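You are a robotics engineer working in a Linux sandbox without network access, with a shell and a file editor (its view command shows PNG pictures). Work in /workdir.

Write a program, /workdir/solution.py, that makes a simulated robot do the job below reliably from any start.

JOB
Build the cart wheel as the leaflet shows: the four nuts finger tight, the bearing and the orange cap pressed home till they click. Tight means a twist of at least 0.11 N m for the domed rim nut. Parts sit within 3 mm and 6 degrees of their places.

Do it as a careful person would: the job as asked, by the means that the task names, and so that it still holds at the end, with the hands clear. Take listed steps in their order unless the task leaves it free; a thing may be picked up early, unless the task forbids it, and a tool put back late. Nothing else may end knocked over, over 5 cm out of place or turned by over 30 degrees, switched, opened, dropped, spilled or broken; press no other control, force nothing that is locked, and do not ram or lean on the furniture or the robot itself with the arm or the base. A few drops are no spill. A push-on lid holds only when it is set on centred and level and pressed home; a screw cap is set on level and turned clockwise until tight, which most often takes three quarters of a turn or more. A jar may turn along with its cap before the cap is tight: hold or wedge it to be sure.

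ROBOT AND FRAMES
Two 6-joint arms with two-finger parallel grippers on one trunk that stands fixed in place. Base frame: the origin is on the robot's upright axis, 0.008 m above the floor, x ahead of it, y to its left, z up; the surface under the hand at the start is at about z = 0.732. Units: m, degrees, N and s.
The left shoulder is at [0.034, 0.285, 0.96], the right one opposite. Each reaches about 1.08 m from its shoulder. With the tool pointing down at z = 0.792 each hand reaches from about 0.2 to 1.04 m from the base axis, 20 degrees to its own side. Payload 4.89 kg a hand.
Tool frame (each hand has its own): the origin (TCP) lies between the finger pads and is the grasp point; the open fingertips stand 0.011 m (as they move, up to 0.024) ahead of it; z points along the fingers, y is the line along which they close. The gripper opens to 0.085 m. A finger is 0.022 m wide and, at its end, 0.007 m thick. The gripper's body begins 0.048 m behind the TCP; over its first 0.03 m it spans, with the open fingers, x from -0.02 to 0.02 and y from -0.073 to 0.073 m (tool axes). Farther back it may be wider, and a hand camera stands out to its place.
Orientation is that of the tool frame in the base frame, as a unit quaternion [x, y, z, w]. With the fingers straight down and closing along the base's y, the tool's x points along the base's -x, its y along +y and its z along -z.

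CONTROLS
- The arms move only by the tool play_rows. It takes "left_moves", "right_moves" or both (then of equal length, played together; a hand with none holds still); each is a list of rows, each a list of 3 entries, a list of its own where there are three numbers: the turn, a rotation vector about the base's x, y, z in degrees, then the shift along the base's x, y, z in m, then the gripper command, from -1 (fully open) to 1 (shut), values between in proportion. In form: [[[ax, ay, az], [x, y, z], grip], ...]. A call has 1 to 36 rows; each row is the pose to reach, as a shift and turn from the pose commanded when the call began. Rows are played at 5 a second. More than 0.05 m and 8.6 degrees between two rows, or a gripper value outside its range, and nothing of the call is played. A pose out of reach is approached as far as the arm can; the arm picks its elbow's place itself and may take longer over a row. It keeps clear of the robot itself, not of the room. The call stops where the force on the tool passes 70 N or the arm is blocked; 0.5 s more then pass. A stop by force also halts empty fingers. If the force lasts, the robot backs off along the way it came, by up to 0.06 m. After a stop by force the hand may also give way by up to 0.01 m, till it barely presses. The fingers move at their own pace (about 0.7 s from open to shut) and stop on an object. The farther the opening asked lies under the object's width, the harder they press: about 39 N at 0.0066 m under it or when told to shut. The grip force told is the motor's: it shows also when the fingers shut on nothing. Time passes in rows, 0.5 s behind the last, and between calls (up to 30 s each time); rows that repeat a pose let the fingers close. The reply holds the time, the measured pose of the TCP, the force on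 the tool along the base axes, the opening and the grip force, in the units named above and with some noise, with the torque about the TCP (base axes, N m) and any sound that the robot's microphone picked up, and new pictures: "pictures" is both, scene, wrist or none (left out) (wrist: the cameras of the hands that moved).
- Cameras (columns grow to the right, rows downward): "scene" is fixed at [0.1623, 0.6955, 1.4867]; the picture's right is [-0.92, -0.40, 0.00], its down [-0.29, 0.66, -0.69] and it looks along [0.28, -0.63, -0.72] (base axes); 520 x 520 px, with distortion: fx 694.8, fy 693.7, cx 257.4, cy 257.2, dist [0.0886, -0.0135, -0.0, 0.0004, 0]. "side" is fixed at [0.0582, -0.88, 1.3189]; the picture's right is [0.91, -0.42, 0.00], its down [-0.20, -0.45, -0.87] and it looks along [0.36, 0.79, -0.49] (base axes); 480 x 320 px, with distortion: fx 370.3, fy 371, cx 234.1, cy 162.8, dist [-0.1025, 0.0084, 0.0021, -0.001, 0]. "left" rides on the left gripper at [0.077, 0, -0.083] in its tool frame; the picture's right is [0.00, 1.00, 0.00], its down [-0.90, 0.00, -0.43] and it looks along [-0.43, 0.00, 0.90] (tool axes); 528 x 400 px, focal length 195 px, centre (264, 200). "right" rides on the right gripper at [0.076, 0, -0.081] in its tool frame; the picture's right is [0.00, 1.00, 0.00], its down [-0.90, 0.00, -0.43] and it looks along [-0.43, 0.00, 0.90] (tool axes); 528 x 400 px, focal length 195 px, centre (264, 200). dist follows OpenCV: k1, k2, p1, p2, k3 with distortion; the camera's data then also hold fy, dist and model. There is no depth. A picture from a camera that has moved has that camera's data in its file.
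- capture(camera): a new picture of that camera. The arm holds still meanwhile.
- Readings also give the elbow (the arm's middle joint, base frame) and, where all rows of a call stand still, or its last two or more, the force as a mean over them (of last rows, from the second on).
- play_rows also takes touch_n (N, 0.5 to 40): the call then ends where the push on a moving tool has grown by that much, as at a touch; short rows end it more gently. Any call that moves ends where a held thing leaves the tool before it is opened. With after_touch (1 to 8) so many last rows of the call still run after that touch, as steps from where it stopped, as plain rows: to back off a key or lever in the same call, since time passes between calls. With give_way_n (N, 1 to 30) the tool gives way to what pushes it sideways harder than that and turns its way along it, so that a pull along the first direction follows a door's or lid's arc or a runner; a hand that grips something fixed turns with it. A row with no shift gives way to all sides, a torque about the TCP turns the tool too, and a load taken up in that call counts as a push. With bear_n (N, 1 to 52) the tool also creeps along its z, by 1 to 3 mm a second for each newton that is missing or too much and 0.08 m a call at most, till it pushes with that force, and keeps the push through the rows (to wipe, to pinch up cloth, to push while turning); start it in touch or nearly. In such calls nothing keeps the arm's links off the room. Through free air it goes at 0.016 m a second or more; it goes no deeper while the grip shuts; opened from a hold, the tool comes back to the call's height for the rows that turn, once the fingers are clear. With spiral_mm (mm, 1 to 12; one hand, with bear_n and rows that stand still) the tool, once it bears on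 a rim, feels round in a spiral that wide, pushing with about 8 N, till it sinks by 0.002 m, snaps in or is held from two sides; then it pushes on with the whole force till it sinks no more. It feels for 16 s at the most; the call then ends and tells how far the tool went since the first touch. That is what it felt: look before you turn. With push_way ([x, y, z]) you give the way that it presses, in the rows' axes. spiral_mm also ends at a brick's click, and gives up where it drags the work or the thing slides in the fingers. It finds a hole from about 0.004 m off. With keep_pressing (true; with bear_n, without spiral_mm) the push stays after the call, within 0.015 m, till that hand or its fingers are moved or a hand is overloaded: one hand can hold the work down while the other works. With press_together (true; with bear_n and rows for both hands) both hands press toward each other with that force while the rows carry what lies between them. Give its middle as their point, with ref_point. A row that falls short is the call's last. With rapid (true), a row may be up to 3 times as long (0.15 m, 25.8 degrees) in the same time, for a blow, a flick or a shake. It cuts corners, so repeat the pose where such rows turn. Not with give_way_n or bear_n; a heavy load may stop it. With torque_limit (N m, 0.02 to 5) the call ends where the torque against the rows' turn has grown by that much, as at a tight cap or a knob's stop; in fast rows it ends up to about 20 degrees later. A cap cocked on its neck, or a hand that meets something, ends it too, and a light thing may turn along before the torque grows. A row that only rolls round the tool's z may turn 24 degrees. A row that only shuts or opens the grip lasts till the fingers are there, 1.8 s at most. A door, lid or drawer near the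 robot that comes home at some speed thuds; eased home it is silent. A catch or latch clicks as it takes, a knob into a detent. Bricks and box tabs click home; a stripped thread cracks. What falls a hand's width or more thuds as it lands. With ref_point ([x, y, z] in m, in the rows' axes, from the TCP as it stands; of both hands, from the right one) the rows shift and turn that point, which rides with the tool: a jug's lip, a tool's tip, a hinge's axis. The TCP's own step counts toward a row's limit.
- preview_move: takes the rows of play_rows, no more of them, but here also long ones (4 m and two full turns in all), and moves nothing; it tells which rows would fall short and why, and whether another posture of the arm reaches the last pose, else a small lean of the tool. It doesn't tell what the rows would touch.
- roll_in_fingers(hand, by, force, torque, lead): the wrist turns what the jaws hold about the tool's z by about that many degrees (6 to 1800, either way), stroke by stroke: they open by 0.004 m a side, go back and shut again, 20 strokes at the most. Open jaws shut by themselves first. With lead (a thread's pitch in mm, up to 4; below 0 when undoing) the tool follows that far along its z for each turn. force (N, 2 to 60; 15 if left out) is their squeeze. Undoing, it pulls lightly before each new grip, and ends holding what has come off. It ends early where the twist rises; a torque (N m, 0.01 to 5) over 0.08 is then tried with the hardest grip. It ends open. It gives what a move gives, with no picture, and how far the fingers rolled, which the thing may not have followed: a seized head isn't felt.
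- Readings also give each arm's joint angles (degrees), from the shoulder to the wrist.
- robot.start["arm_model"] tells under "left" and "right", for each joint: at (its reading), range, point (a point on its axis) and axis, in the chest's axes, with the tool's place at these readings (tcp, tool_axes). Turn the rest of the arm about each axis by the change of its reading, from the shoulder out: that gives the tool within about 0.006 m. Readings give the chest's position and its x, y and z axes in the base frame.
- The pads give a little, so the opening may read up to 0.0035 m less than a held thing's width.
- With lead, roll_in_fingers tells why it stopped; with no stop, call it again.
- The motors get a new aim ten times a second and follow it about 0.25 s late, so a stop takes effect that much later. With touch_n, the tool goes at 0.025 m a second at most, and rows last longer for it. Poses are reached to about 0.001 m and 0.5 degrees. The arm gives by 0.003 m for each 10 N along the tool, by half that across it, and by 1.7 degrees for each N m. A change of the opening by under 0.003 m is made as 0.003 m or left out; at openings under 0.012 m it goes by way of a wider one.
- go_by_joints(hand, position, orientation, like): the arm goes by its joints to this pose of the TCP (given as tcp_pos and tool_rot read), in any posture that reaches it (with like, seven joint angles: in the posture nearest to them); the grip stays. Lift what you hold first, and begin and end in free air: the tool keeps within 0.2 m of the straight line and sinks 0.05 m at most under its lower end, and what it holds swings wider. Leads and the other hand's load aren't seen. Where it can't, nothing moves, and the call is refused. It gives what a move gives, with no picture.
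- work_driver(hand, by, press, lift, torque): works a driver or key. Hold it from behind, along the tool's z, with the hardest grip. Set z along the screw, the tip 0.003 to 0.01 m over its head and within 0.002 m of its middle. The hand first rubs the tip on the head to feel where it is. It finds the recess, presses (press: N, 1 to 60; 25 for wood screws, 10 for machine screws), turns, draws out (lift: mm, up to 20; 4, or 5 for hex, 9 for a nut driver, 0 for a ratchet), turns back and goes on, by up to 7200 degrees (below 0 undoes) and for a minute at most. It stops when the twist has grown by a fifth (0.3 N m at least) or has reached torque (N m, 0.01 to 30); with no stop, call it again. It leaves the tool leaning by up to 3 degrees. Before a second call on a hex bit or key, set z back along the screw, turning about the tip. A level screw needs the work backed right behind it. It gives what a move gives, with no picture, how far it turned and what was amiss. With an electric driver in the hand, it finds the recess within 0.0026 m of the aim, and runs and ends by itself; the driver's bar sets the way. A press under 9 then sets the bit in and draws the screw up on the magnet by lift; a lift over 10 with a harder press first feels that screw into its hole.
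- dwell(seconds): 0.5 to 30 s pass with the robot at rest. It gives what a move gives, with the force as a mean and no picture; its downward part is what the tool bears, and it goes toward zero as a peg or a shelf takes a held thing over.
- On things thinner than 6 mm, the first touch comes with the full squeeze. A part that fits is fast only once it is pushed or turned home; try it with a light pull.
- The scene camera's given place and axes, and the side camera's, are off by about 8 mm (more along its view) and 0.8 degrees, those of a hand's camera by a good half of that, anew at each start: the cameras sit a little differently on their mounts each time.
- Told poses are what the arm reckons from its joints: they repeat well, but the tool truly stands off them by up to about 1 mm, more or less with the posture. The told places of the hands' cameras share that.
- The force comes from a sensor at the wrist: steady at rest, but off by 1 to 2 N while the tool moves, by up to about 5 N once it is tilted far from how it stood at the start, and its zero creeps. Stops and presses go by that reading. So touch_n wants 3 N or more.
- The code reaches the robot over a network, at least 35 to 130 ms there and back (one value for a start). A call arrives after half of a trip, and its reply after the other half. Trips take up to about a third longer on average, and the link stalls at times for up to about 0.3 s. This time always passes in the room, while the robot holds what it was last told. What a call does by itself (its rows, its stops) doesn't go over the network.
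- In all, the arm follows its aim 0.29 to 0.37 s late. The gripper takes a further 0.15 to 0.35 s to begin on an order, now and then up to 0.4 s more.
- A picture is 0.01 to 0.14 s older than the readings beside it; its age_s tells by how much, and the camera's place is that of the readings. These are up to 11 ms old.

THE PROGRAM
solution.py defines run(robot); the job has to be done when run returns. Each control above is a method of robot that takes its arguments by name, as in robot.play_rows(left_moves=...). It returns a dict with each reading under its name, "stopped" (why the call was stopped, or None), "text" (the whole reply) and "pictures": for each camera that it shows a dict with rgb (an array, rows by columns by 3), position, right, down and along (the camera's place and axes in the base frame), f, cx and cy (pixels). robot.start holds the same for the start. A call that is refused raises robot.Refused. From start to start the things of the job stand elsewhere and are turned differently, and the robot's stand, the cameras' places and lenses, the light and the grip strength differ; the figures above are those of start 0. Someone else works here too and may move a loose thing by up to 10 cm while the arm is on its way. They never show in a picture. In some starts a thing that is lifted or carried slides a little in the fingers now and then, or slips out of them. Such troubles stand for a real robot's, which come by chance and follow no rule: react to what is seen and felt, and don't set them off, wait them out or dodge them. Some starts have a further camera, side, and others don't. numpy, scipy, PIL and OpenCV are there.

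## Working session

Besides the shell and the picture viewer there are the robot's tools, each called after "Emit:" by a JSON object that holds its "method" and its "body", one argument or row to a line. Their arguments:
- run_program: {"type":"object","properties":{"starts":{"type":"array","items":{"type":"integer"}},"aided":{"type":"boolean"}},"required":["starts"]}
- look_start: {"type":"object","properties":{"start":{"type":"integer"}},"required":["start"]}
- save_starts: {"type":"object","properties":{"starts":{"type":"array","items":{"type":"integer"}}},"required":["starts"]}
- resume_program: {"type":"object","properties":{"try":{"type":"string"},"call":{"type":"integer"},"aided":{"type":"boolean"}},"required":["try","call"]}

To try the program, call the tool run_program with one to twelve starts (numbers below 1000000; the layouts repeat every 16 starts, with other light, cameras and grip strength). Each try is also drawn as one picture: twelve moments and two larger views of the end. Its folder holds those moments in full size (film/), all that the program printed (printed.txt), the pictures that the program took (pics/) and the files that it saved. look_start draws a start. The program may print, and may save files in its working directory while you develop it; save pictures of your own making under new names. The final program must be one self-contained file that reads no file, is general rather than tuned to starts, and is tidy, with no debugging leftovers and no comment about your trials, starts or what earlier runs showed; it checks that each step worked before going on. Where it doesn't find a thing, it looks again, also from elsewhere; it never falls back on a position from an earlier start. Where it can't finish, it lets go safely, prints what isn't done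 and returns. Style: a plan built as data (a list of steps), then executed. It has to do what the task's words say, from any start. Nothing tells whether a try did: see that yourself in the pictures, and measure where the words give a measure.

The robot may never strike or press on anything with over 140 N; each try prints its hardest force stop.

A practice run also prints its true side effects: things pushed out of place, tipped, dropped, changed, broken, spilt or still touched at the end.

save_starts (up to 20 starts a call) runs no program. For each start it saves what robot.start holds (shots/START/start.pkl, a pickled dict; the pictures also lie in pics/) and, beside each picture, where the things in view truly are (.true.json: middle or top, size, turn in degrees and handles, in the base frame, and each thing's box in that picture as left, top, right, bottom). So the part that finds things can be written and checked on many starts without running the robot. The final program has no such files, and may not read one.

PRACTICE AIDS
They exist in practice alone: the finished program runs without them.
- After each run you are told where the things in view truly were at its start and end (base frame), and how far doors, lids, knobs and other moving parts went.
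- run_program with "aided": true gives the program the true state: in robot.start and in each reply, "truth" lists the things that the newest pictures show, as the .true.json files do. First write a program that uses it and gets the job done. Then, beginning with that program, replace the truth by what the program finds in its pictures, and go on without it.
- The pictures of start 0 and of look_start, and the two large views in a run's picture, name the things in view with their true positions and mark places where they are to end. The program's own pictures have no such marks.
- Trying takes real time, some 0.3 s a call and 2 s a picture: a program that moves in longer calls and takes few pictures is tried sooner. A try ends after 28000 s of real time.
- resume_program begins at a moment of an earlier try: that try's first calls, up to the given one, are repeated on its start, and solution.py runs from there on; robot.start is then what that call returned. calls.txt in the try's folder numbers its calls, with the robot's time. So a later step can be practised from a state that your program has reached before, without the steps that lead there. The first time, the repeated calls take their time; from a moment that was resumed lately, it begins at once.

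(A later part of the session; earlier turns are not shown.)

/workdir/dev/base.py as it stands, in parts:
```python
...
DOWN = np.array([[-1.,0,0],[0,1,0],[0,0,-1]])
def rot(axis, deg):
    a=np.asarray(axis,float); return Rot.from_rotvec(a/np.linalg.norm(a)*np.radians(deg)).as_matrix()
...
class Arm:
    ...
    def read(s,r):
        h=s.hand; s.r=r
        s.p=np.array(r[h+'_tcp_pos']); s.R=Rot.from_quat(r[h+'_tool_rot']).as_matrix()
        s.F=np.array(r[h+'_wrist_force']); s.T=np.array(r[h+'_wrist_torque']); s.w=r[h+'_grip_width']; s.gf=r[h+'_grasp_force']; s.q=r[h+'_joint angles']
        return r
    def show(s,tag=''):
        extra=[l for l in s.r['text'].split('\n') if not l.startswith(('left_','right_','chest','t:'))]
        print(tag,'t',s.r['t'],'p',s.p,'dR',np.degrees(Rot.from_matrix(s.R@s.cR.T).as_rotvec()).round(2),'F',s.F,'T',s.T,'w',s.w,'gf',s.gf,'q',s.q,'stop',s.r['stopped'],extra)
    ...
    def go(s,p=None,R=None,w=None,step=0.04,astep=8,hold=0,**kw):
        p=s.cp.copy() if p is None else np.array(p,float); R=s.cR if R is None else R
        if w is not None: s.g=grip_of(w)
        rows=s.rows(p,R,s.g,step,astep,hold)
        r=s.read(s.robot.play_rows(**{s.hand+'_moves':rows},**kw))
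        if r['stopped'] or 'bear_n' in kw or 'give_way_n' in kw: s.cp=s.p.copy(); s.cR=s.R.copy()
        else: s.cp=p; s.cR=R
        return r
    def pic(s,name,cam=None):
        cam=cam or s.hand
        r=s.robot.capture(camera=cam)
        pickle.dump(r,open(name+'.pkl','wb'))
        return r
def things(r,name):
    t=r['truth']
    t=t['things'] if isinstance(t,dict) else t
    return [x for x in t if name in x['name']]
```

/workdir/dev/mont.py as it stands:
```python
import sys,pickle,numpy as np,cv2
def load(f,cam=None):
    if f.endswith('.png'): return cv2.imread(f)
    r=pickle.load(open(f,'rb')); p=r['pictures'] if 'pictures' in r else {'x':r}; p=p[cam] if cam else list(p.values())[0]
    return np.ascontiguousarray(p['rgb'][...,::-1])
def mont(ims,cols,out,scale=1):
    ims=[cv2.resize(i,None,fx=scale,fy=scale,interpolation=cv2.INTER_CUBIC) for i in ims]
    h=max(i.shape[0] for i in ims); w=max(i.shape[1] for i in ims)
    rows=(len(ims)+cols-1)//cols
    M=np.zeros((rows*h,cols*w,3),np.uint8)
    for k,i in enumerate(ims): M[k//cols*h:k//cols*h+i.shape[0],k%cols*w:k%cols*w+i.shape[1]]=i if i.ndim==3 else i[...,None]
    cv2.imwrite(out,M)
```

View /workdir/v/a.png

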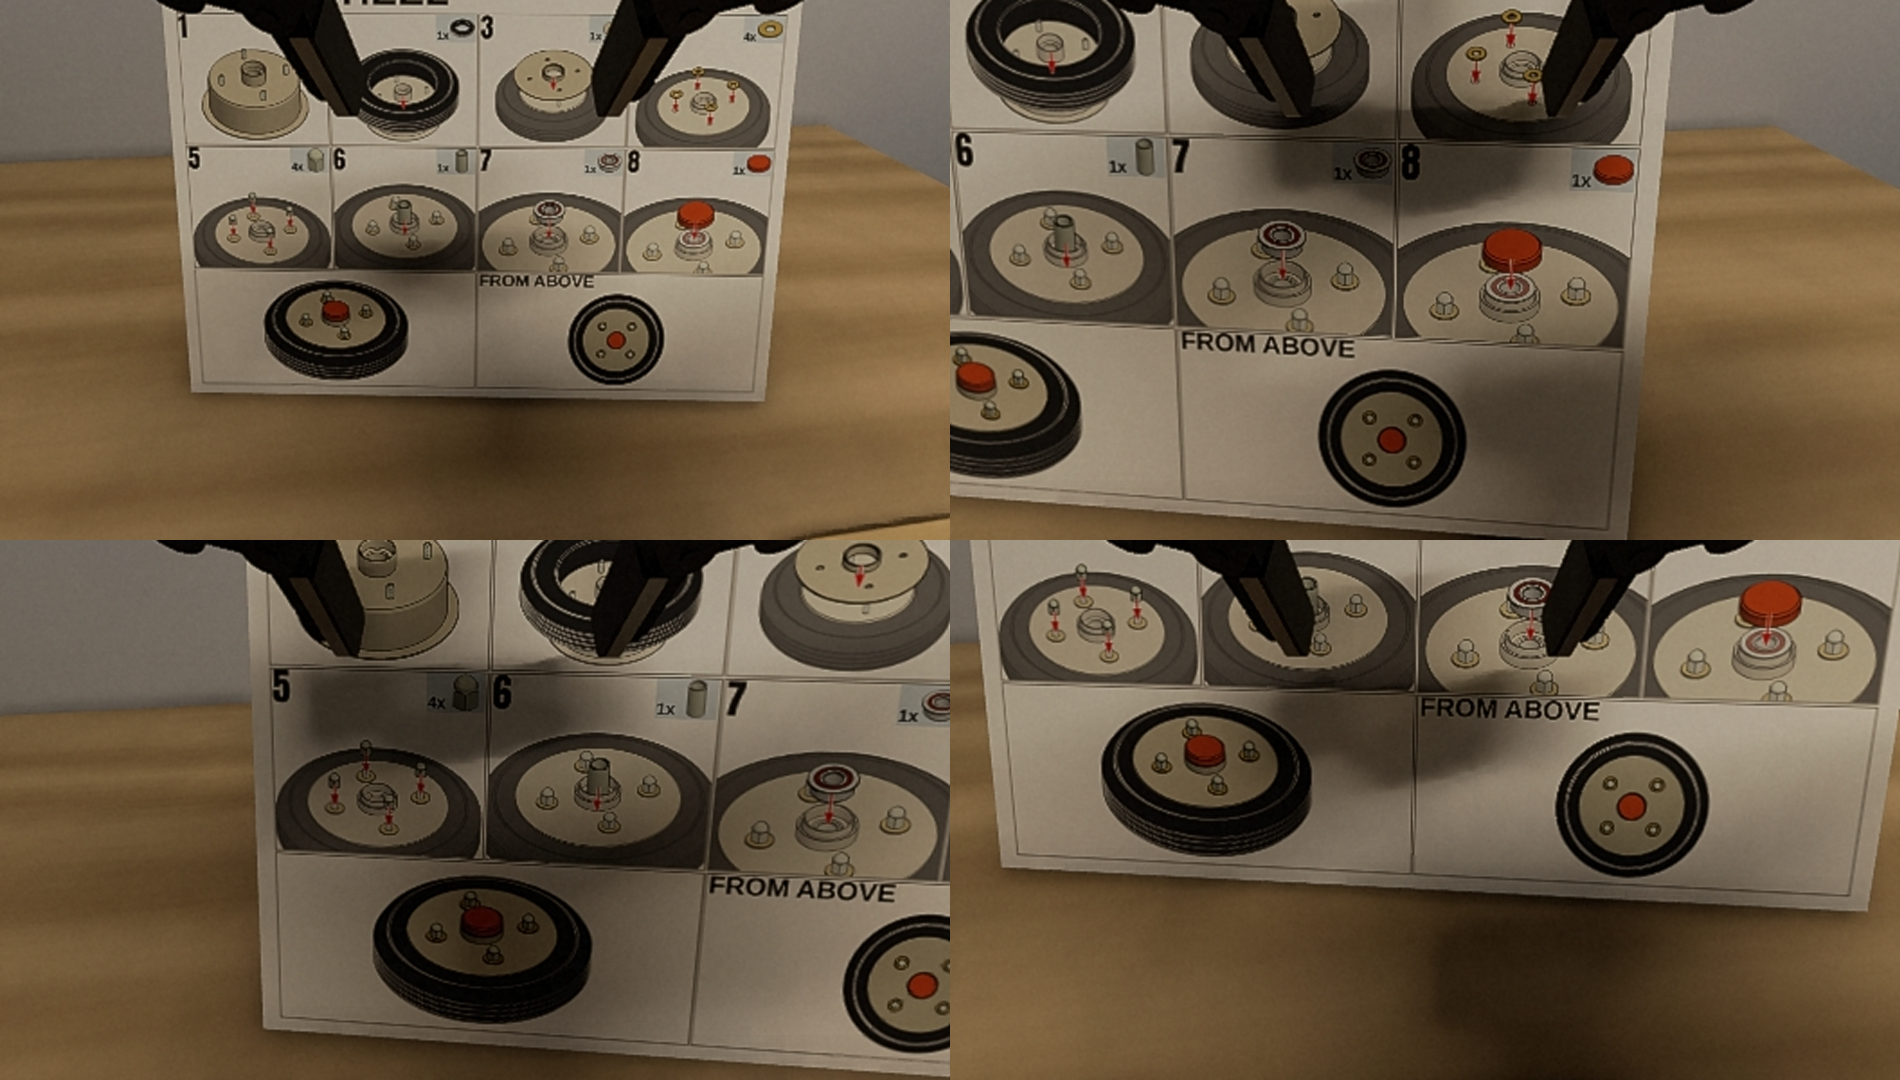

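View /workdir/v/b.png

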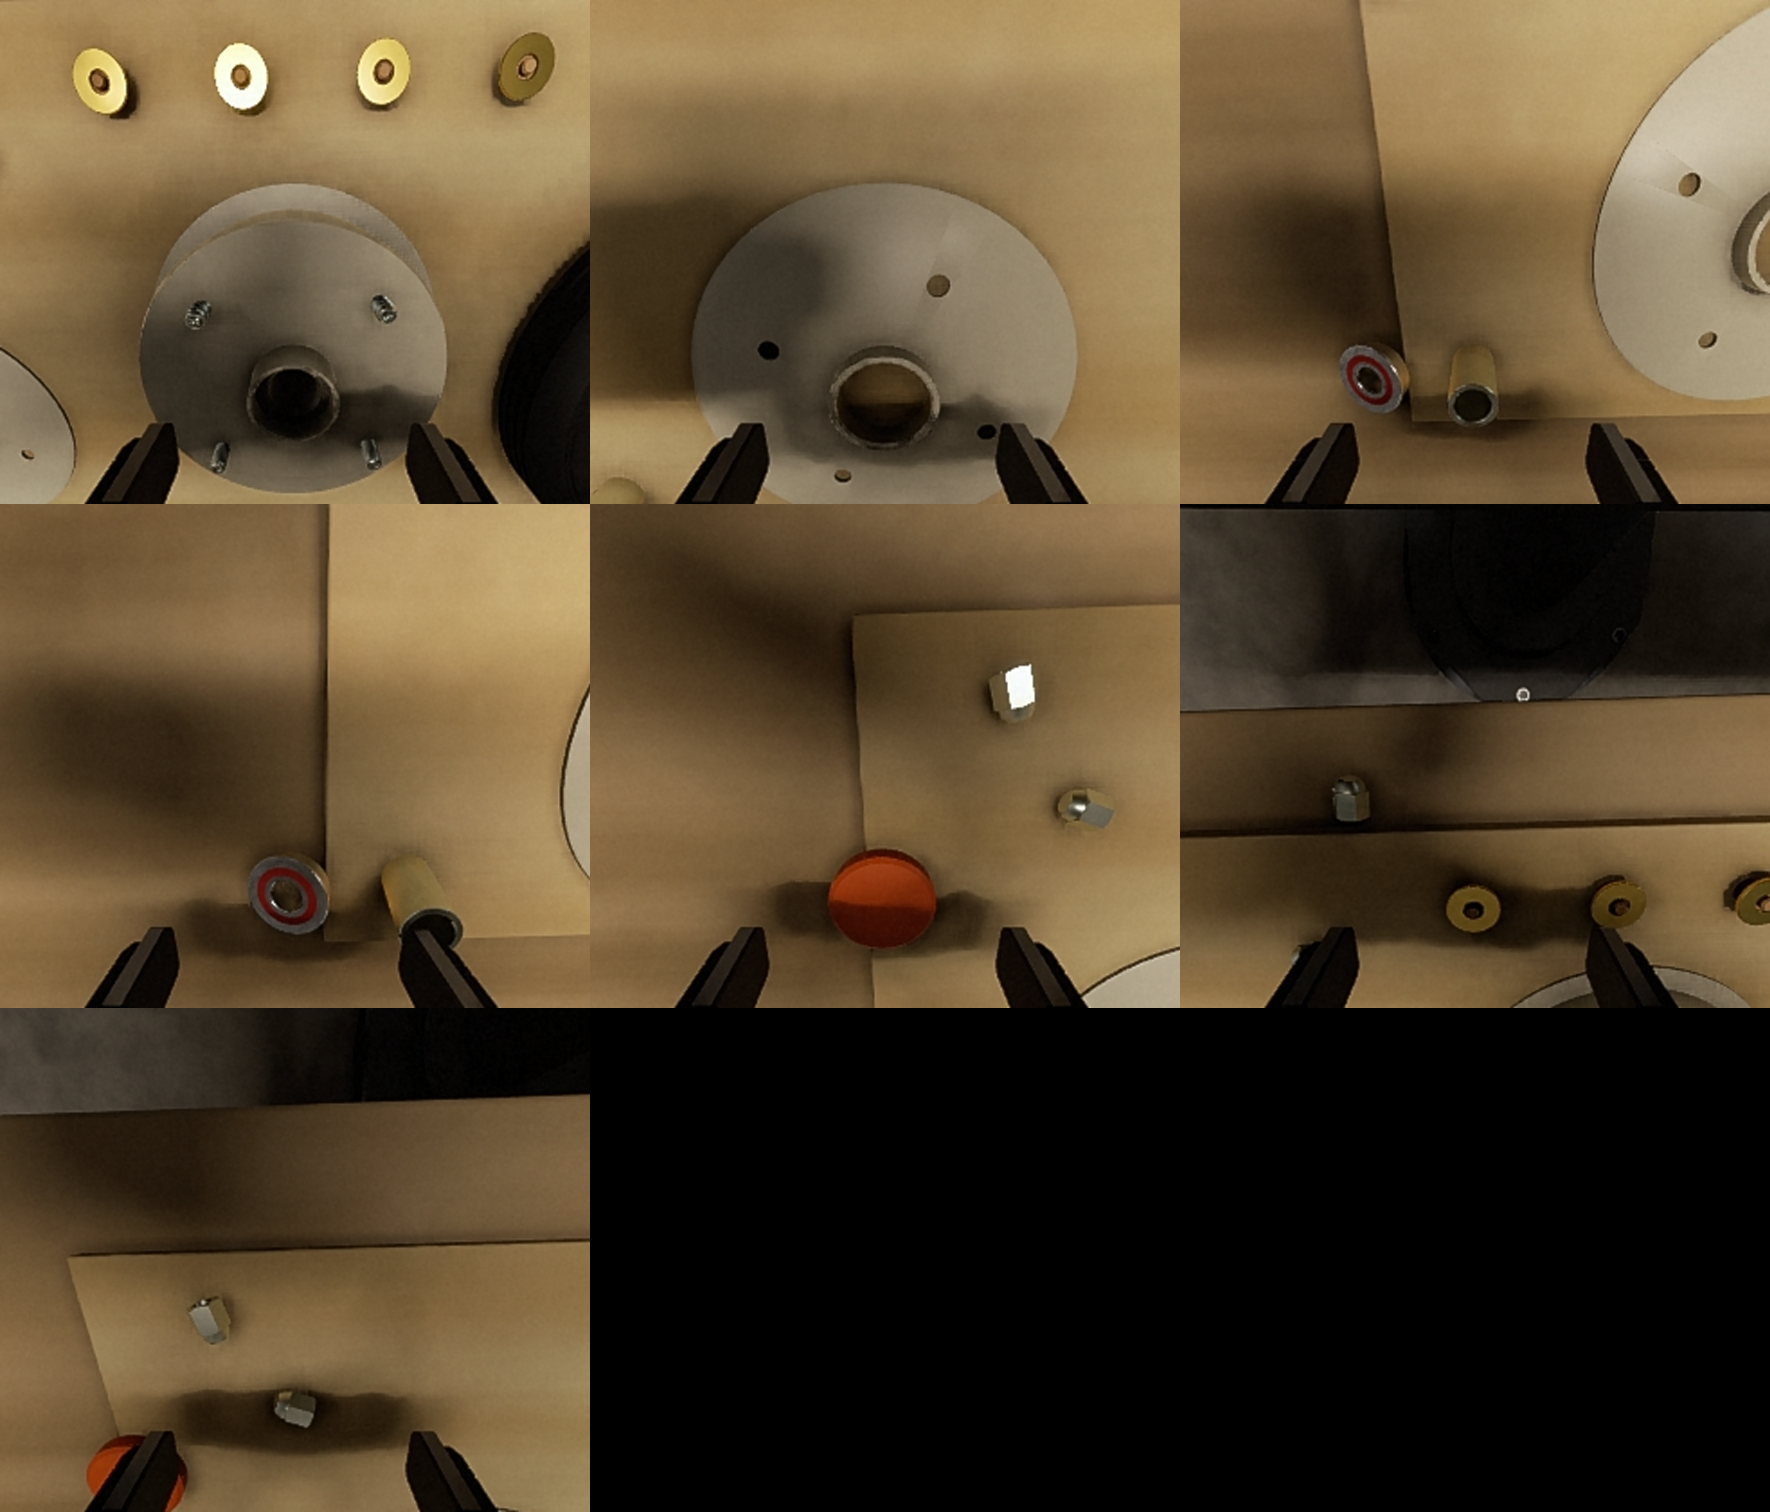

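```bash
cd /workdir; cat >> dev/base.py <<'E'
def tip(w): return 0.011+np.sqrt(0.0575**2-(w/2-0.0055)**2)-0.044
def brief(A,tag):
    extra=[l for l in A.r['text'].split('\n') if not l.startswith(('left','right','chest','t:'))]
    print(tag,'t',A.r['t'],'p',A.p,'F',A.F,'T',A.T,'w',A.w,'gf',A.gf,'stop',A.r['stopped'],extra)
def tr(r,name):
    for t in things(r,name): print('   TRUE',t['name'],t['centre'],'yaw',t['yaw'],'tilt',t['tilt'],t['foot_top_z'])
E
cat dev/base.py > solution.py; cat >> solution.py <<'E'
def run(robot):
    L=Arm(robot,'left'); A=Arm(robot,'right')
    L.go([0.5,0.5,1.05])
    c=np.array(things(robot.start,'wheel rim')[0]['centre']); zb=c[2]-0.038; top=np.array([c[0],c[1],zb+0.056])
    ry=things(robot.start,'wheel rim')[0]['yaw']
    A.go(top+[0,0,0.15])
    k=0
    for yaw,tx,ty,off,h in [(0,0,0,0.03,0.05),(90,0,0,0.03,0.05),(0,0,25,0.04,0.12),(0,25,0,0.02,0.05),(0,-25,0,0.02,0.05),(0,0,-20,0.0,0.05),(-90,0,0,0.03,0.05),(-170,0,0,0.03,0.05),(0,0,0,0.03,0.15)]:
        Rz=rot(Z,yaw*(1 if abs(yaw)<100 else -1)); R=Rz@rot(X,tx)@rot(Y,ty)@DOWN
        A.go(top+Rz@[off,0,h],R,hold=2); A.show(k); A.pic(f'cal{k}'); k+=1
    A.pic('scene_a','scene'); A.pic('side_a','side')
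    A.go(w=0,hold=3)
    for nm,xy,z in [('rimtop',top+rot(Z,ry)@[0.055,0,0],zb+0.055),('hub',top+[0,0.019,0],zb+0.076),('stud',top+rot(Z,ry+45)@[0.05,0,0],zb+0.07),('board',top+[0.0,-0.125,0],zb)]:
        A.go([xy[0],xy[1],zb+0.12]); A.go([xy[0],xy[1],z+0.024+0.012],hold=2); brief(A,'pre')
        A.go([xy[0],xy[1],z+0.024-0.008],step=0.001,touch_n=4); brief(A,nm)
        A.read(robot.dwell(seconds=0.5)); brief(A,'  dwell')
        A.go([xy[0],xy[1],zb+0.12]); brief(A,'  up')
    A.pic('shut')
    A.go([0.45,-0.35,0.95],w=0.085)
    t=np.array(things(robot.start,'tyre')[0]['centre'])
    g=t+[0,0.1,0]
    L.go([g[0],g[1],0.88]); L.pic('tyre0'); L.go([g[0],g[1],zb+0.03],step=0.02,touch_n=8); brief(L,'down')
    L.go(w=0,hold=4); brief(L,'shut'); tr(L.pic('tyre1'),'tyre')
    L.go(L.cp+[0,0,0.11],step=0.01,hold=3); L.show('lift'); tr(L.pic('tyre2'),'tyre'); L.pic('scene_b','scene')
    L.read(robot.dwell(seconds=3)); L.show('dwell'); tr(L.pic('tyre3'),'tyre')
E
```

```text
(no output)
```

Emit:
{"method": "run_program", "body": {
  "starts": [0],
  "aided": true
}}

```text
start 0: the program ran to its end; ended at 85 s after 55 calls; force stops 1, the hardest at 70 N; side effects: wh tyre is still touched; picture: runs/003_start0/film.png
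truly, at the start (base frame, m): flat-free tyre middle [0.442, 0.24, 0.77], turned 180.0 degrees; rim face plate middle [0.493, -0.259, 0.751], turned -68.0 degrees; bearing spacer tube middle [0.558, -0.4, 0.765], turned -3.0 degrees; rim washer middle [0.292, 0.085, 0.754], turned -88.0 degrees; rim washer middle [0.294, 0.023, 0.754], turned -88.0 degrees; rim washer middle [0.296, -0.039, 0.754], turned -88.0 degrees; rim washer middle [0.298, -0.101, 0.754], turned -88.0 degrees; wheel bearing middle [0.565, -0.452, 0.744], turned -81.0 degrees; hub dust cap middle [0.384, -0.435, 0.75], turned 38.0 degrees; domed rim nut middle [0.253, -0.152, 0.739], turned -94.0 degrees; domed rim nut middle [0.301, -0.39, 0.751], turned 109.0 degrees; domed rim nut middle [0.327, -0.178, 0.751], turned 1.0 degrees; domed rim nut middle [0.34, -0.358, 0.751], turned -19.0 degrees; cart wheel leaflet middle [0.771, -0.018, 0.865], turned -94.0 degrees; wheel rim middle [0.423, -0.016, 0.782], turned -88.0 degrees; cart wheel kit board middle [0.423, -0.016, 0.748], turned -88.0 degrees
truly, at the end (base frame, m): flat-free tyre middle [0.442, 0.241, 0.88], turned 180.0 degrees; rim face plate middle [0.493, -0.259, 0.751], turned -68.0 degrees; bearing spacer tube middle [0.558, -0.4, 0.765], turned -3.0 degrees; rim washer middle [0.294, 0.023, 0.754], turned -88.0 degrees; rim washer middle [0.296, -0.039, 0.754], turned -88.0 degrees; rim washer middle [0.298, -0.101, 0.754], turned -88.0 degrees; wheel bearing middle [0.565, -0.452, 0.744], turned -81.0 degrees; hub dust cap middle [0.384, -0.435, 0.75], turned 38.0 degrees; domed rim nut middle [0.253, -0.152, 0.739], turned -94.0 degrees; domed rim nut middle [0.301, -0.39, 0.751], turned 109.0 degrees; domed rim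 nut middle [0.327, -0.178, 0.751], turned 1.0 degrees; domed rim nut middle [0.34, -0.358, 0.751], turned -19.0 degrees; wheel rim middle [0.423, -0.016, 0.782], turned -88.0 degrees; cart wheel kit board middle [0.423, -0.016, 0.748], turned -88.0 degrees
 was asked; the commanded pose now lies on the row's line, as far along as the tool got ['stops so far: 1, the hardest at 70 N', "stopped in row 15 (right hand): the force on the tool changed by as much as was asked; the commanded pose now lies on the row's line, as far along as the tool got"]
  dwell t 56.0 p [ 0.4613 -0.0639  0.8393] F [-0.3  0.6  0.1] T [-0.1  -0.04  0.02] w 0.0 gf 24.1 stop None ['stops so far: 1, the hardest at 70 N']
  up t 57.0 p [ 0.4593 -0.0504  0.8637] F [ 0.   0.1 -0.6] T [-0.02 -0.01 -0.02] w 0.0 gf 24.2 stop None ['stops so far: 1, the hardest at 70 N']
pre t 60.1 p [ 0.4229 -0.1411  0.7801] F [ 0.2 -0.2  0. ] T [0.02 0.03 0.01] w 0.0 gf 23.6 stop None ['stops so far: 1, the hardest at 70 N']
board t 63.9 p [ 0.4229 -0.141   0.7681] F [0.4 0.  0.7] T [0.01 0.03 0.01] w 0.0 gf 23.7 stop stopped in row 16 (right hand): the force on the tool changed by as much as was asked; the commanded pose now lies on the row's line, as far along as the tool got ['stops so far: 1, the hardest at 70 N', "stopped in row 16 (right hand): the force on the tool changed by as much as was asked; the commanded pose now lies on the row's line, as far along as the tool got"]
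  dwell t 64.9 p [ 0.4229 -0.141   0.7681] F [0.1 0.  0.7] T [-0.03  0.01  0.  ] w 0.0 gf 23.5 stop None ['stops so far: 1, the hardest at 70 N']
  up t 66.3 p [ 0.4229 -0.1411  0.864 ] F [ 0.  -0.4  0.3] T [ 0.07 -0.01 -0.01] w 0.0 gf 23.0 stop None ['stops so far: 1, the hardest at 70 N']
down t 75.6 p [0.4418 0.3398 0.7742] F [-0.2  0.   0.7] T [ 0.   -0.02  0.01] w 0.0852 gf 0.1 stop None ['stops so far: 1, the hardest at 70 N']
shut t 78.0 p [0.4411 0.3402 0.7744] F [-1.6 -3.4  2. ] T [ 0.37 -0.22 -0.16] w 0.0512 gf 38.3 stop None ['stops so far: 1, the hardest at 70 N']
   TRUE flat-free tyre [0.441, 0.241, 0.77] yaw 180.0 tilt 0 [0.744, 0.797]
lift t 81.6 p [0.442  0.3403 0.8842] dR [ 0.23 -0.11  0.  ] F [ 0.1 -0.3 -5.8] T [0.61 0.02 0.  ] w 0.0512 gf 38.8 q [-8.3, -4.0, 0.0, 135.1, 131.3, 90.0, -8.3] stop None ["left joints allow a turn about the tool's z of: [160.0, -180.0]", 'stops so far: 1, the hardest at 70 N']
   TRUE flat-free tyre [0.442, 0.241, 0.88] yaw 180.0 tilt 0 [0.853, 0.907]
dwell t 85.2 p [0.442  0.3404 0.8841] dR [ 0.23 -0.11  0.  ] F [ 0.  -0.5 -6.2] T [0.64 0.   0.  ] w 0.0512 gf 38.9 q [-8.3, -4.0, 0.0, 135.1, 131.3, 90.1, -8.3] stop None ['stops so far: 1, the hardest at 70 N']
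   TRUE flat-free tyre [0.442, 0.241, 0.88] yaw 180.0 tilt 0 [0.853, 0.907]
```

```bash
cd /workdir; cut -c1-210 runs/003_start0/printed.txt | head -22; python3 - <<'E'
import sys,glob; sys.path.insert(0,'dev')
from mont import *
d='runs/003_start0/'
mont([load(d+f'cal{k}.pkl') for k in range(9)]+[load(d+f'{k}.pkl')[:400] for k in ['shut','tyre2','scene_b']],3,'v/a.png',1)
E
```

```text
0 t 7.6 p [ 0.4533 -0.016   0.8497] dR [0. 0. 0.] F [0.4 0.  0.4] T [0.   0.06 0.01] w 0.0852 gf 0.0 q [32.0, 21.7, 0.0, 110.5, 132.2, 90.0, 32.0] stop None ["right joints allow a turn about the tool's z of: [1
1 t 11.2 p [0.4235 0.0137 0.8504] dR [-0.   -0.16 -0.16] F [ 0.1 -0.2 -0.5] T [ 0.01  0.01 -0.01] w 0.0852 gf 0.0 q [36.4, 21.9, 0.0, 110.2, 132.1, 90.1, -53.4] stop None ["right joints allow a turn about the t
2 t 14.8 p [ 0.4636 -0.0157  0.9193] dR [ 0.25 -0.04  0.06] F [ 0.4  0.1 -0.6] T [-0.02  0.09 -0.01] w 0.0852 gf 0.0 q [26.6, 25.8, 0.0, 89.1, 92.4, 78.9, 24.2] stop None ["right joints allow a turn about the t
3 t 17.0 p [ 0.4429 -0.0156  0.8498] dR [-0.18  0.11  0.02] F [ 1.1 -0.5  1.2] T [-0.01  0.12  0.07] w 0.0852 gf 0.0 q [22.4, 18.3, 0.0, 124.3, 152.5, 67.1, 24.4] stop None ["right joints allow a turn about the
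4 t 19.6 p [ 0.4434 -0.0157  0.8503] dR [ 0.04  0.06 -0.25] F [-0.2  1.1 -0.6] T [-0.19  0.    0.  ] w 0.0852 gf 0.0 q [40.6, 29.4, 0.0, 96.7, 109.2, 108.5, 43.6] stop None ["right joints allow a turn about the
5 t 21.6 p [ 0.4228 -0.0158  0.8499] dR [0.09 0.08 0.13] F [ 1.   0.2 -0.1] T [-0.02  0.13  0.  ] w 0.0852 gf 0.1 q [39.4, 19.0, 0.0, 123.6, 158.4, 102.4, 37.5] stop None ["right joints allow a turn about the t
6 t 25.1 p [ 0.4233 -0.0455  0.85  ] dR [-0.08  0.08 -0.08] F [ 0.1  0.5 -0.7] T [-0.07  0.02  0.  ] w 0.0852 gf 0.1 q [31.0, 17.0, 0.0, 117.4, 134.3, 90.0, 121.1] stop None ["right joints allow a turn about th
7 t 27.6 p [ 0.4088 -0.0289  0.8503] dR [ 0.35 -0.03 47.81] F [ 0.3 -0.3  0.1] T [0.05 0.03 0.  ] w 0.0852 gf 0.0 q [33.2, 17.2, 0.0, 117.1, 134.3, 89.6, 175.5] stop None ['right hand out of reach, approached a
8 t 28.6 p [ 0.4092 -0.0299  0.8503] dR [  -0.      0.45 -142.19] F [ 0.2  0.5 -0.1] T [-0.07  0.03  0.  ] w 0.0852 gf 0.0 q [33.1, 17.1, 0.0, 117.2, 134.4, 89.6, 175.3] stop None ['right hand out of reach, app
pre t 33.7 p [ 0.4252 -0.0699  0.8348] F [0.  0.9 0.4] T [-0.15  0.01 -0.01] w 0.0 gf 23.3 stop None ['stops so far: 1, the hardest at 70 N']
rimtop t 37.3 p [ 0.4255 -0.0703  0.8238] F [0.7 0.  0.7] T [0.02 0.08 0.01] w 0.0 gf 29.4 stop stopped in row 15 (right hand): the force on the tool changed by as much as was asked; the commanded pose now lies
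  dwell t 38.4 p [ 0.4255 -0.0703  0.8238] F [0.7 0.2 0.6] T [0.   0.12 0.02] w 0.0 gf 23.7 stop None ['stops so far: 1, the hardest at 70 N']
  up t 39.5 p [ 0.4244 -0.0708  0.8642] F [ 0.3  0.2 -0.6] T [-0.04  0.05 -0.02] w 0.0 gf 23.2 stop None ['stops so far: 1, the hardest at 70 N']
pre t 42.0 p [ 0.4247 -0.0114  0.8559] F [0.6 0.2 0.5] T [-0.04  0.08  0.01] w 0.0 gf 23.5 stop None ['stops so far: 1, the hardest at 70 N']
hub t 46.9 p [ 0.4249 -0.0114  0.8361] F [0.  0.1 0.8] T [-0.02  0.01  0.01] w 0.0 gf 23.9 stop None ['stops so far: 1, the hardest at 70 N']
  dwell t 48.0 p [ 0.4249 -0.0113  0.8362] F [0.1 0.1 0.5] T [-0.03  0.02  0.01] w 0.0 gf 23.6 stop None ['stops so far: 1, the hardest at 70 N']
  up t 48.9 p [ 0.4241 -0.0117  0.8636] F [-0.1 -0.1 -0.9] T [ 0.02  0.01 -0.02] w 0.0 gf 23.5 stop None ['stops so far: 1, the hardest at 70 N']
pre t 51.4 p [ 0.4612 -0.0638  0.8499] F [-0.1  0.7 -0.2] T [-0.1  -0.01  0.  ] w 0.0 gf 24.1 stop None ['stops so far: 1, the hardest at 70 N']
stud t 54.9 p [ 0.4613 -0.0639  0.8392] F [0.  0.8 0.5] T [-0.13 -0.02  0.02] w 0.0 gf 24.1 stop stopped in row 15 (right hand): the force on the tool changed by as much as was asked; the commanded pose now lie
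  dwell t 56.0 p [ 0.4613 -0.0639  0.8393] F [-0.3  0.6  0.1] T [-0.1  -0.04  0.02] w 0.0 gf 24.1 stop None ['stops so far: 1, the hardest at 70 N']
  up t 57.0 p [ 0.4593 -0.0504  0.8637] F [ 0.   0.1 -0.6] T [-0.02 -0.01 -0.02] w 0.0 gf 24.2 stop None ['stops so far: 1, the hardest at 70 N']
pre t 60.1 p [ 0.4229 -0.1411  0.7801] F [ 0.2 -0.2  0. ] T [0.02 0.03 0.01] w 0.0 gf 23.6 stop None ['stops so far: 1, the hardest at 70 N']
```

View /workdir/v/a.png

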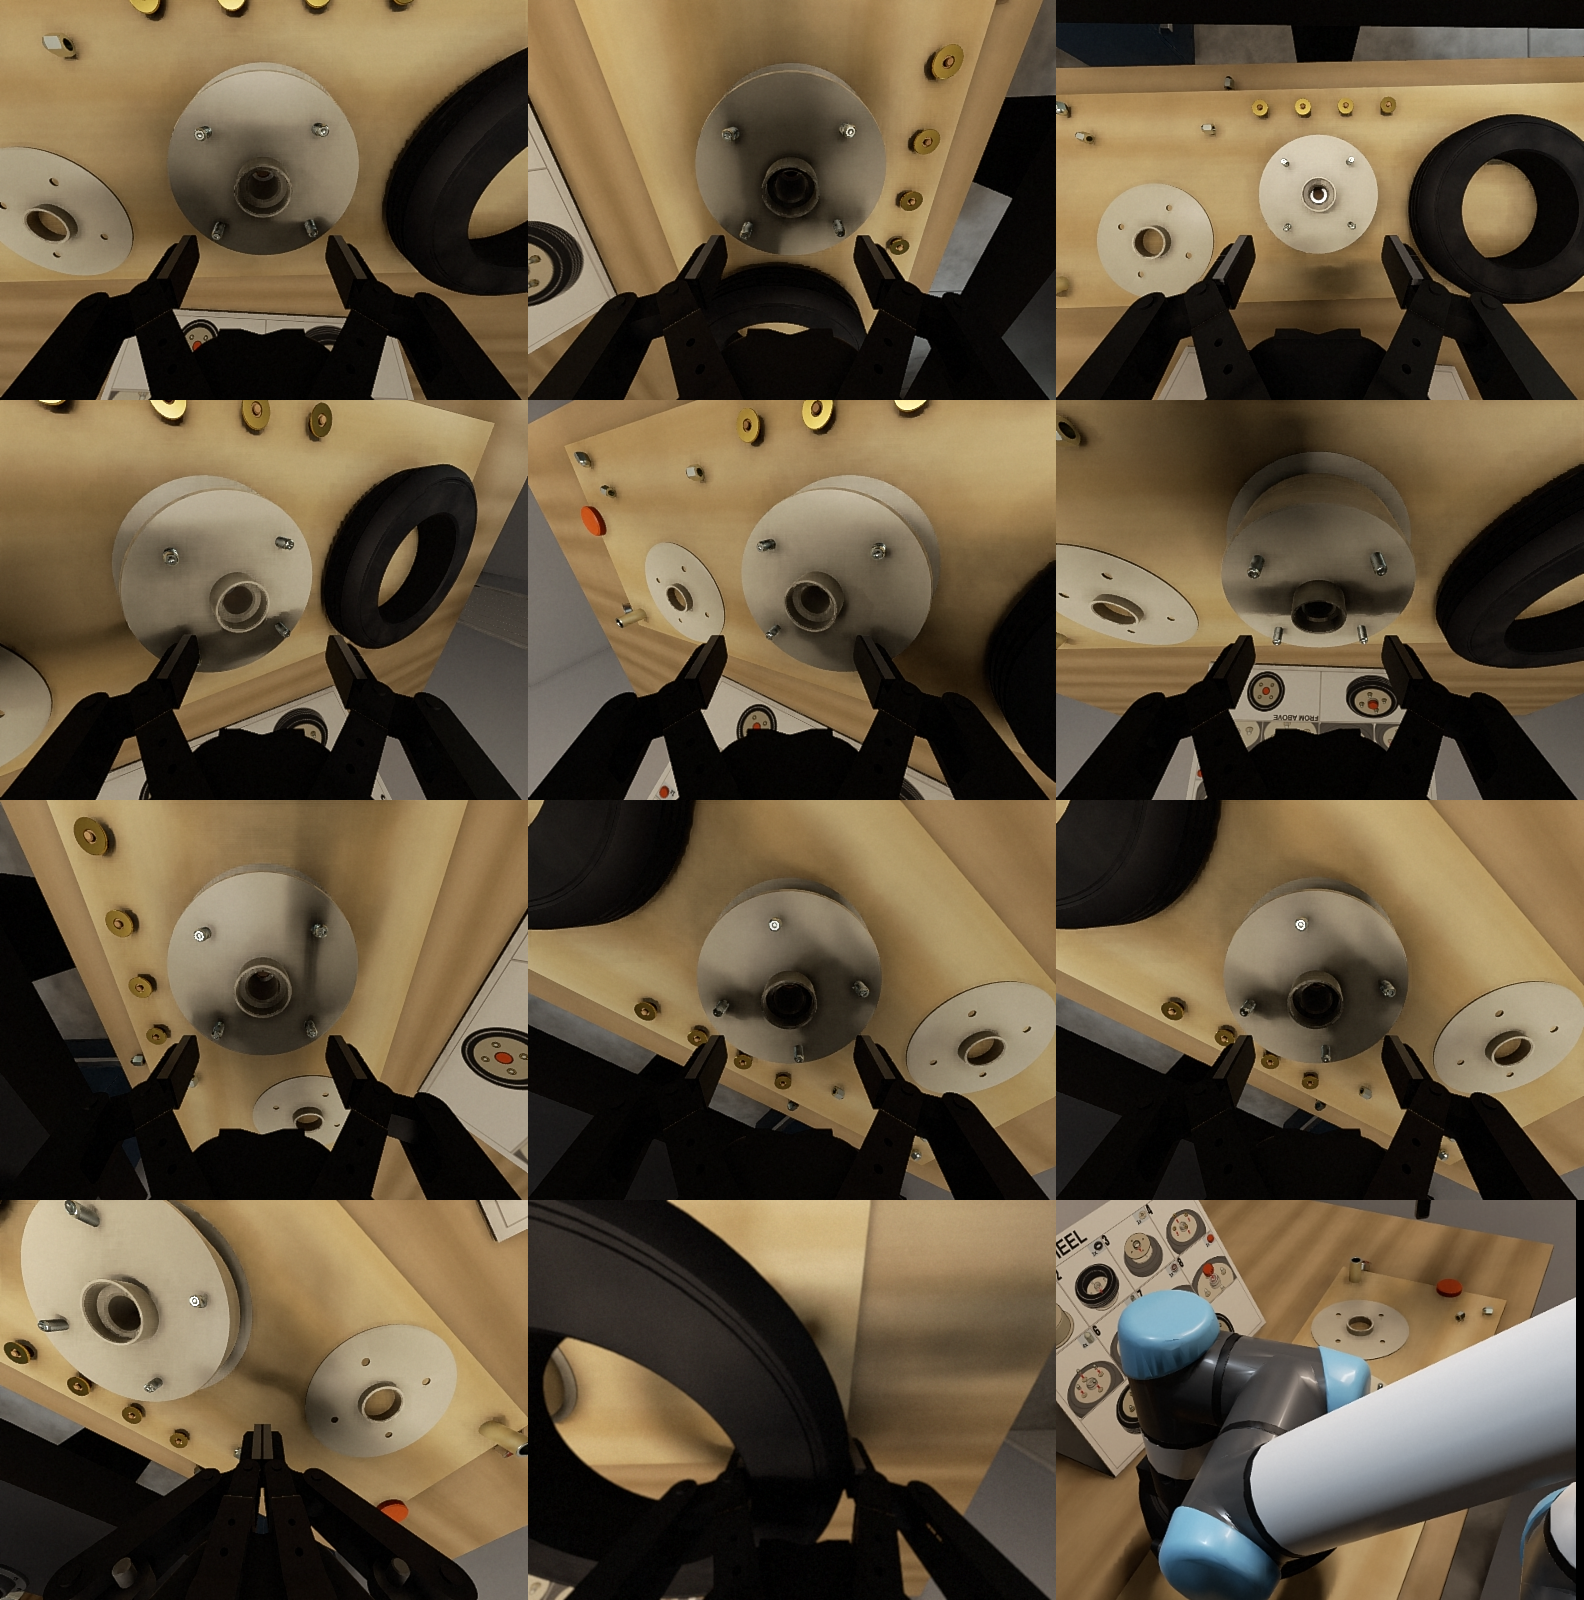

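```bash
cd /workdir; sed -n 8,9p runs/003_start0/printed.txt | cut -c170-900; cat > dev/vis.py <<'E'
import pickle, numpy as np, cv2
from scipy.spatial.transform import Rotation as Rot
from scipy.optimize import least_squares
np.set_printoptions(precision=4, suppress=True, linewidth=160)
class Shot:
    def __init__(s,p,fix=None):
        s.rgb=p['rgb']; s.f=p['f']; s.c=np.array([p['cx'],p['cy']])-0.5
        s.R0=Rot.from_matrix(np.array([p['right'],p['down'],p['along']]).T).as_matrix(); s.p0=np.array(p['position'],float)
        s.lab=cv2.cvtColor(cv2.GaussianBlur(s.rgb.astype(np.float32)/255,(0,0),0.6),cv2.COLOR_RGB2Lab)*np.float32([1,2,2])
        s.mount(np.zeros(6) if fix is None else fix)
    def mount(s,fix):
        s.p=s.p0+s.R0@fix[:3]; s.R=s.R0@Rot.from_rotvec(fix[3:6]).as_matrix()
    def px(s,P):
        q=(P-s.p)@s.R; return s.c+s.f*q[...,:2]/np.maximum(q[...,2:],1e-3)
    def at(s,uv,z):
        uv=np.asarray(uv,float); d=np.concatenate([(uv-s.c)/s.f,np.ones(uv.shape[:-1]+(1,))],-1)@s.R.T
        return s.p+d*((z-s.p[2])/d[...,2:])
    def ortho(s,c,half,res,im=None):
        g=np.arange(-half,half+res/2,res); P=np.stack(np.broadcast_arrays(c[0]+g[:,None],c[1]+g[None,:],c[2]),-1)
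        uv=s.px(P).astype(np.float32); return cv2.remap(s.rgb if im is None else im,uv[...,0],uv[...,1],cv2.INTER_CUBIC)
    def edges(s,uv,n,k):
        t=np.arange(-k-0.5,k+0.6,0.25); q=(uv[:,None]+n[:,None]*t[None,:,None]).astype(np.float32)
        v=cv2.remap(s.lab,q[...,0],q[...,1],cv2.INTER_CUBIC,borderMode=cv2.BORDER_REPLICATE)
        g=np.linalg.norm(v[:,4:]-v[:,:-4],axis=2); t=t[2:-2]
        i=np.clip(g.argmax(1),1,len(t)-2); a=np.arange(len(i)); l,m,r=g[a,i-1],g[a,i],g[a,i+1]
        ok=(m>=l)&(m>=r)&(m>3)
        return uv+n*(t[i]+0.25*0.5*(l-r)/np.minimum(l-2*m+r,-1e-6)*ok)[:,None],ok,m
def shot(f,fix=None):
    r=pickle.load(open(f,'rb')); return Shot(list(r['pictures'].values())[0],fix)
def ring(c,r,n=120):
    a=np.arange(n)*2*np.pi/n; u=np.stack([np.cos(a),np.sin(a),0*a],1); return np.asarray(c)+r*u,np.stack([-u[:,1],u[:,0],0*a],1)
def fit(shots,model,x,ks=(8,4,2,1.5,1.5),prior=None,verbose=True):
    x=np.array(x,float)
    for k in ks:
        obs=[]
        for s in shots:
            P,T=model(x,s); uv=s.px(P); d=s.px(P+1e-4*T)-uv; d/=np.linalg.norm(d,axis=1,keepdims=True)+1e-12; n=np.stack([d[:,1],-d[:,0]],1)
            e,ok,m=s.edges(uv,n,k); ok&=(uv>3).all(1)&(uv<[524,396]).all(1); obs.append((e,n,ok))
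        def res(x): return [((s.px(model(x,s)[0])-e)*n).sum(1)[ok] for s,(e,n,ok) in zip(shots,obs)]
        sol=least_squares(lambda x:np.concatenate(res(x)+([prior(x)] if prior else [])),x,loss='cauchy',f_scale=k/6,x_scale=0.001); x=sol.x
    if verbose: print('med',[round(float(np.median(abs(r))),2) for r in res(x) if len(r)],'sd',0.3e3*np.sqrt(np.diag(np.linalg.pinv(sol.jac.T@sol.jac))))
    return x
E
python3 - <<'E'
import sys; sys.path.insert(0,'dev')
from vis import *; from mont import *
d='runs/003_start0/'
S=[shot(d+f'cal{k}.pkl') for k in range(8)]
def model(x,s):
    s.mount(x[:6]); a=ring(x[6:9],x[9]); b=ring(x[10:13],x[13]); return np.vstack([a[0],b[0]]),np.vstack([a[1],b[1]])
x=fit(S,model,[0]*6+[0.423,-0.016,0.7995,0.074,0.493,-0.259,0.746,0.086],ks=(12,8,4,2,1.5,1.5))
print(x*1000); np.save('v/fix0.npy',x[:6])
for s in S: s.mount(x[:6])
c=x[6:9]
o=[np.mean([s.ortho(c+[0,0,h],0.09,0.00025) for s in S],0).astype(np.uint8)[...,::-1] for h in (0.0154,0.0203)]
mont(o,2,'v/a.png')
E
```

```text
e ['right hand out of reach, approached as far as the arm can: row 8 (row 8: joint 6 at its end (1 is at the shoulder); short by 0.006 m and 9.0 degrees)', "right joints allow a turn about the tool's z of: [0.0, -350.0]"]
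 stop None ['right hand out of reach, approached as far as the arm can: row 1 (row 1: joint 6 at its end (1 is at the shoulder); short by 0.005 m and 8.0 degrees)', "right joints allow a turn about the tool's z of: [0.0, -350.0]"]
med [0.14, 0.18, 0.15, 0.19, 0.13, 0.17, 0.15, 0.18] sd [0.0519 0.0956 0.171  0.39   0.2701 0.5005 0.022  0.0225 0.0837 0.0921 0.1174 0.3211 0.1387 0.1069]
[   0.5325   -1.7665  -12.9937   -4.3032    4.6206   -2.9695  423.1832  -15.8065  799.9032   72.7006  493.3588 -259.0787  746.5988   86.0835]
```

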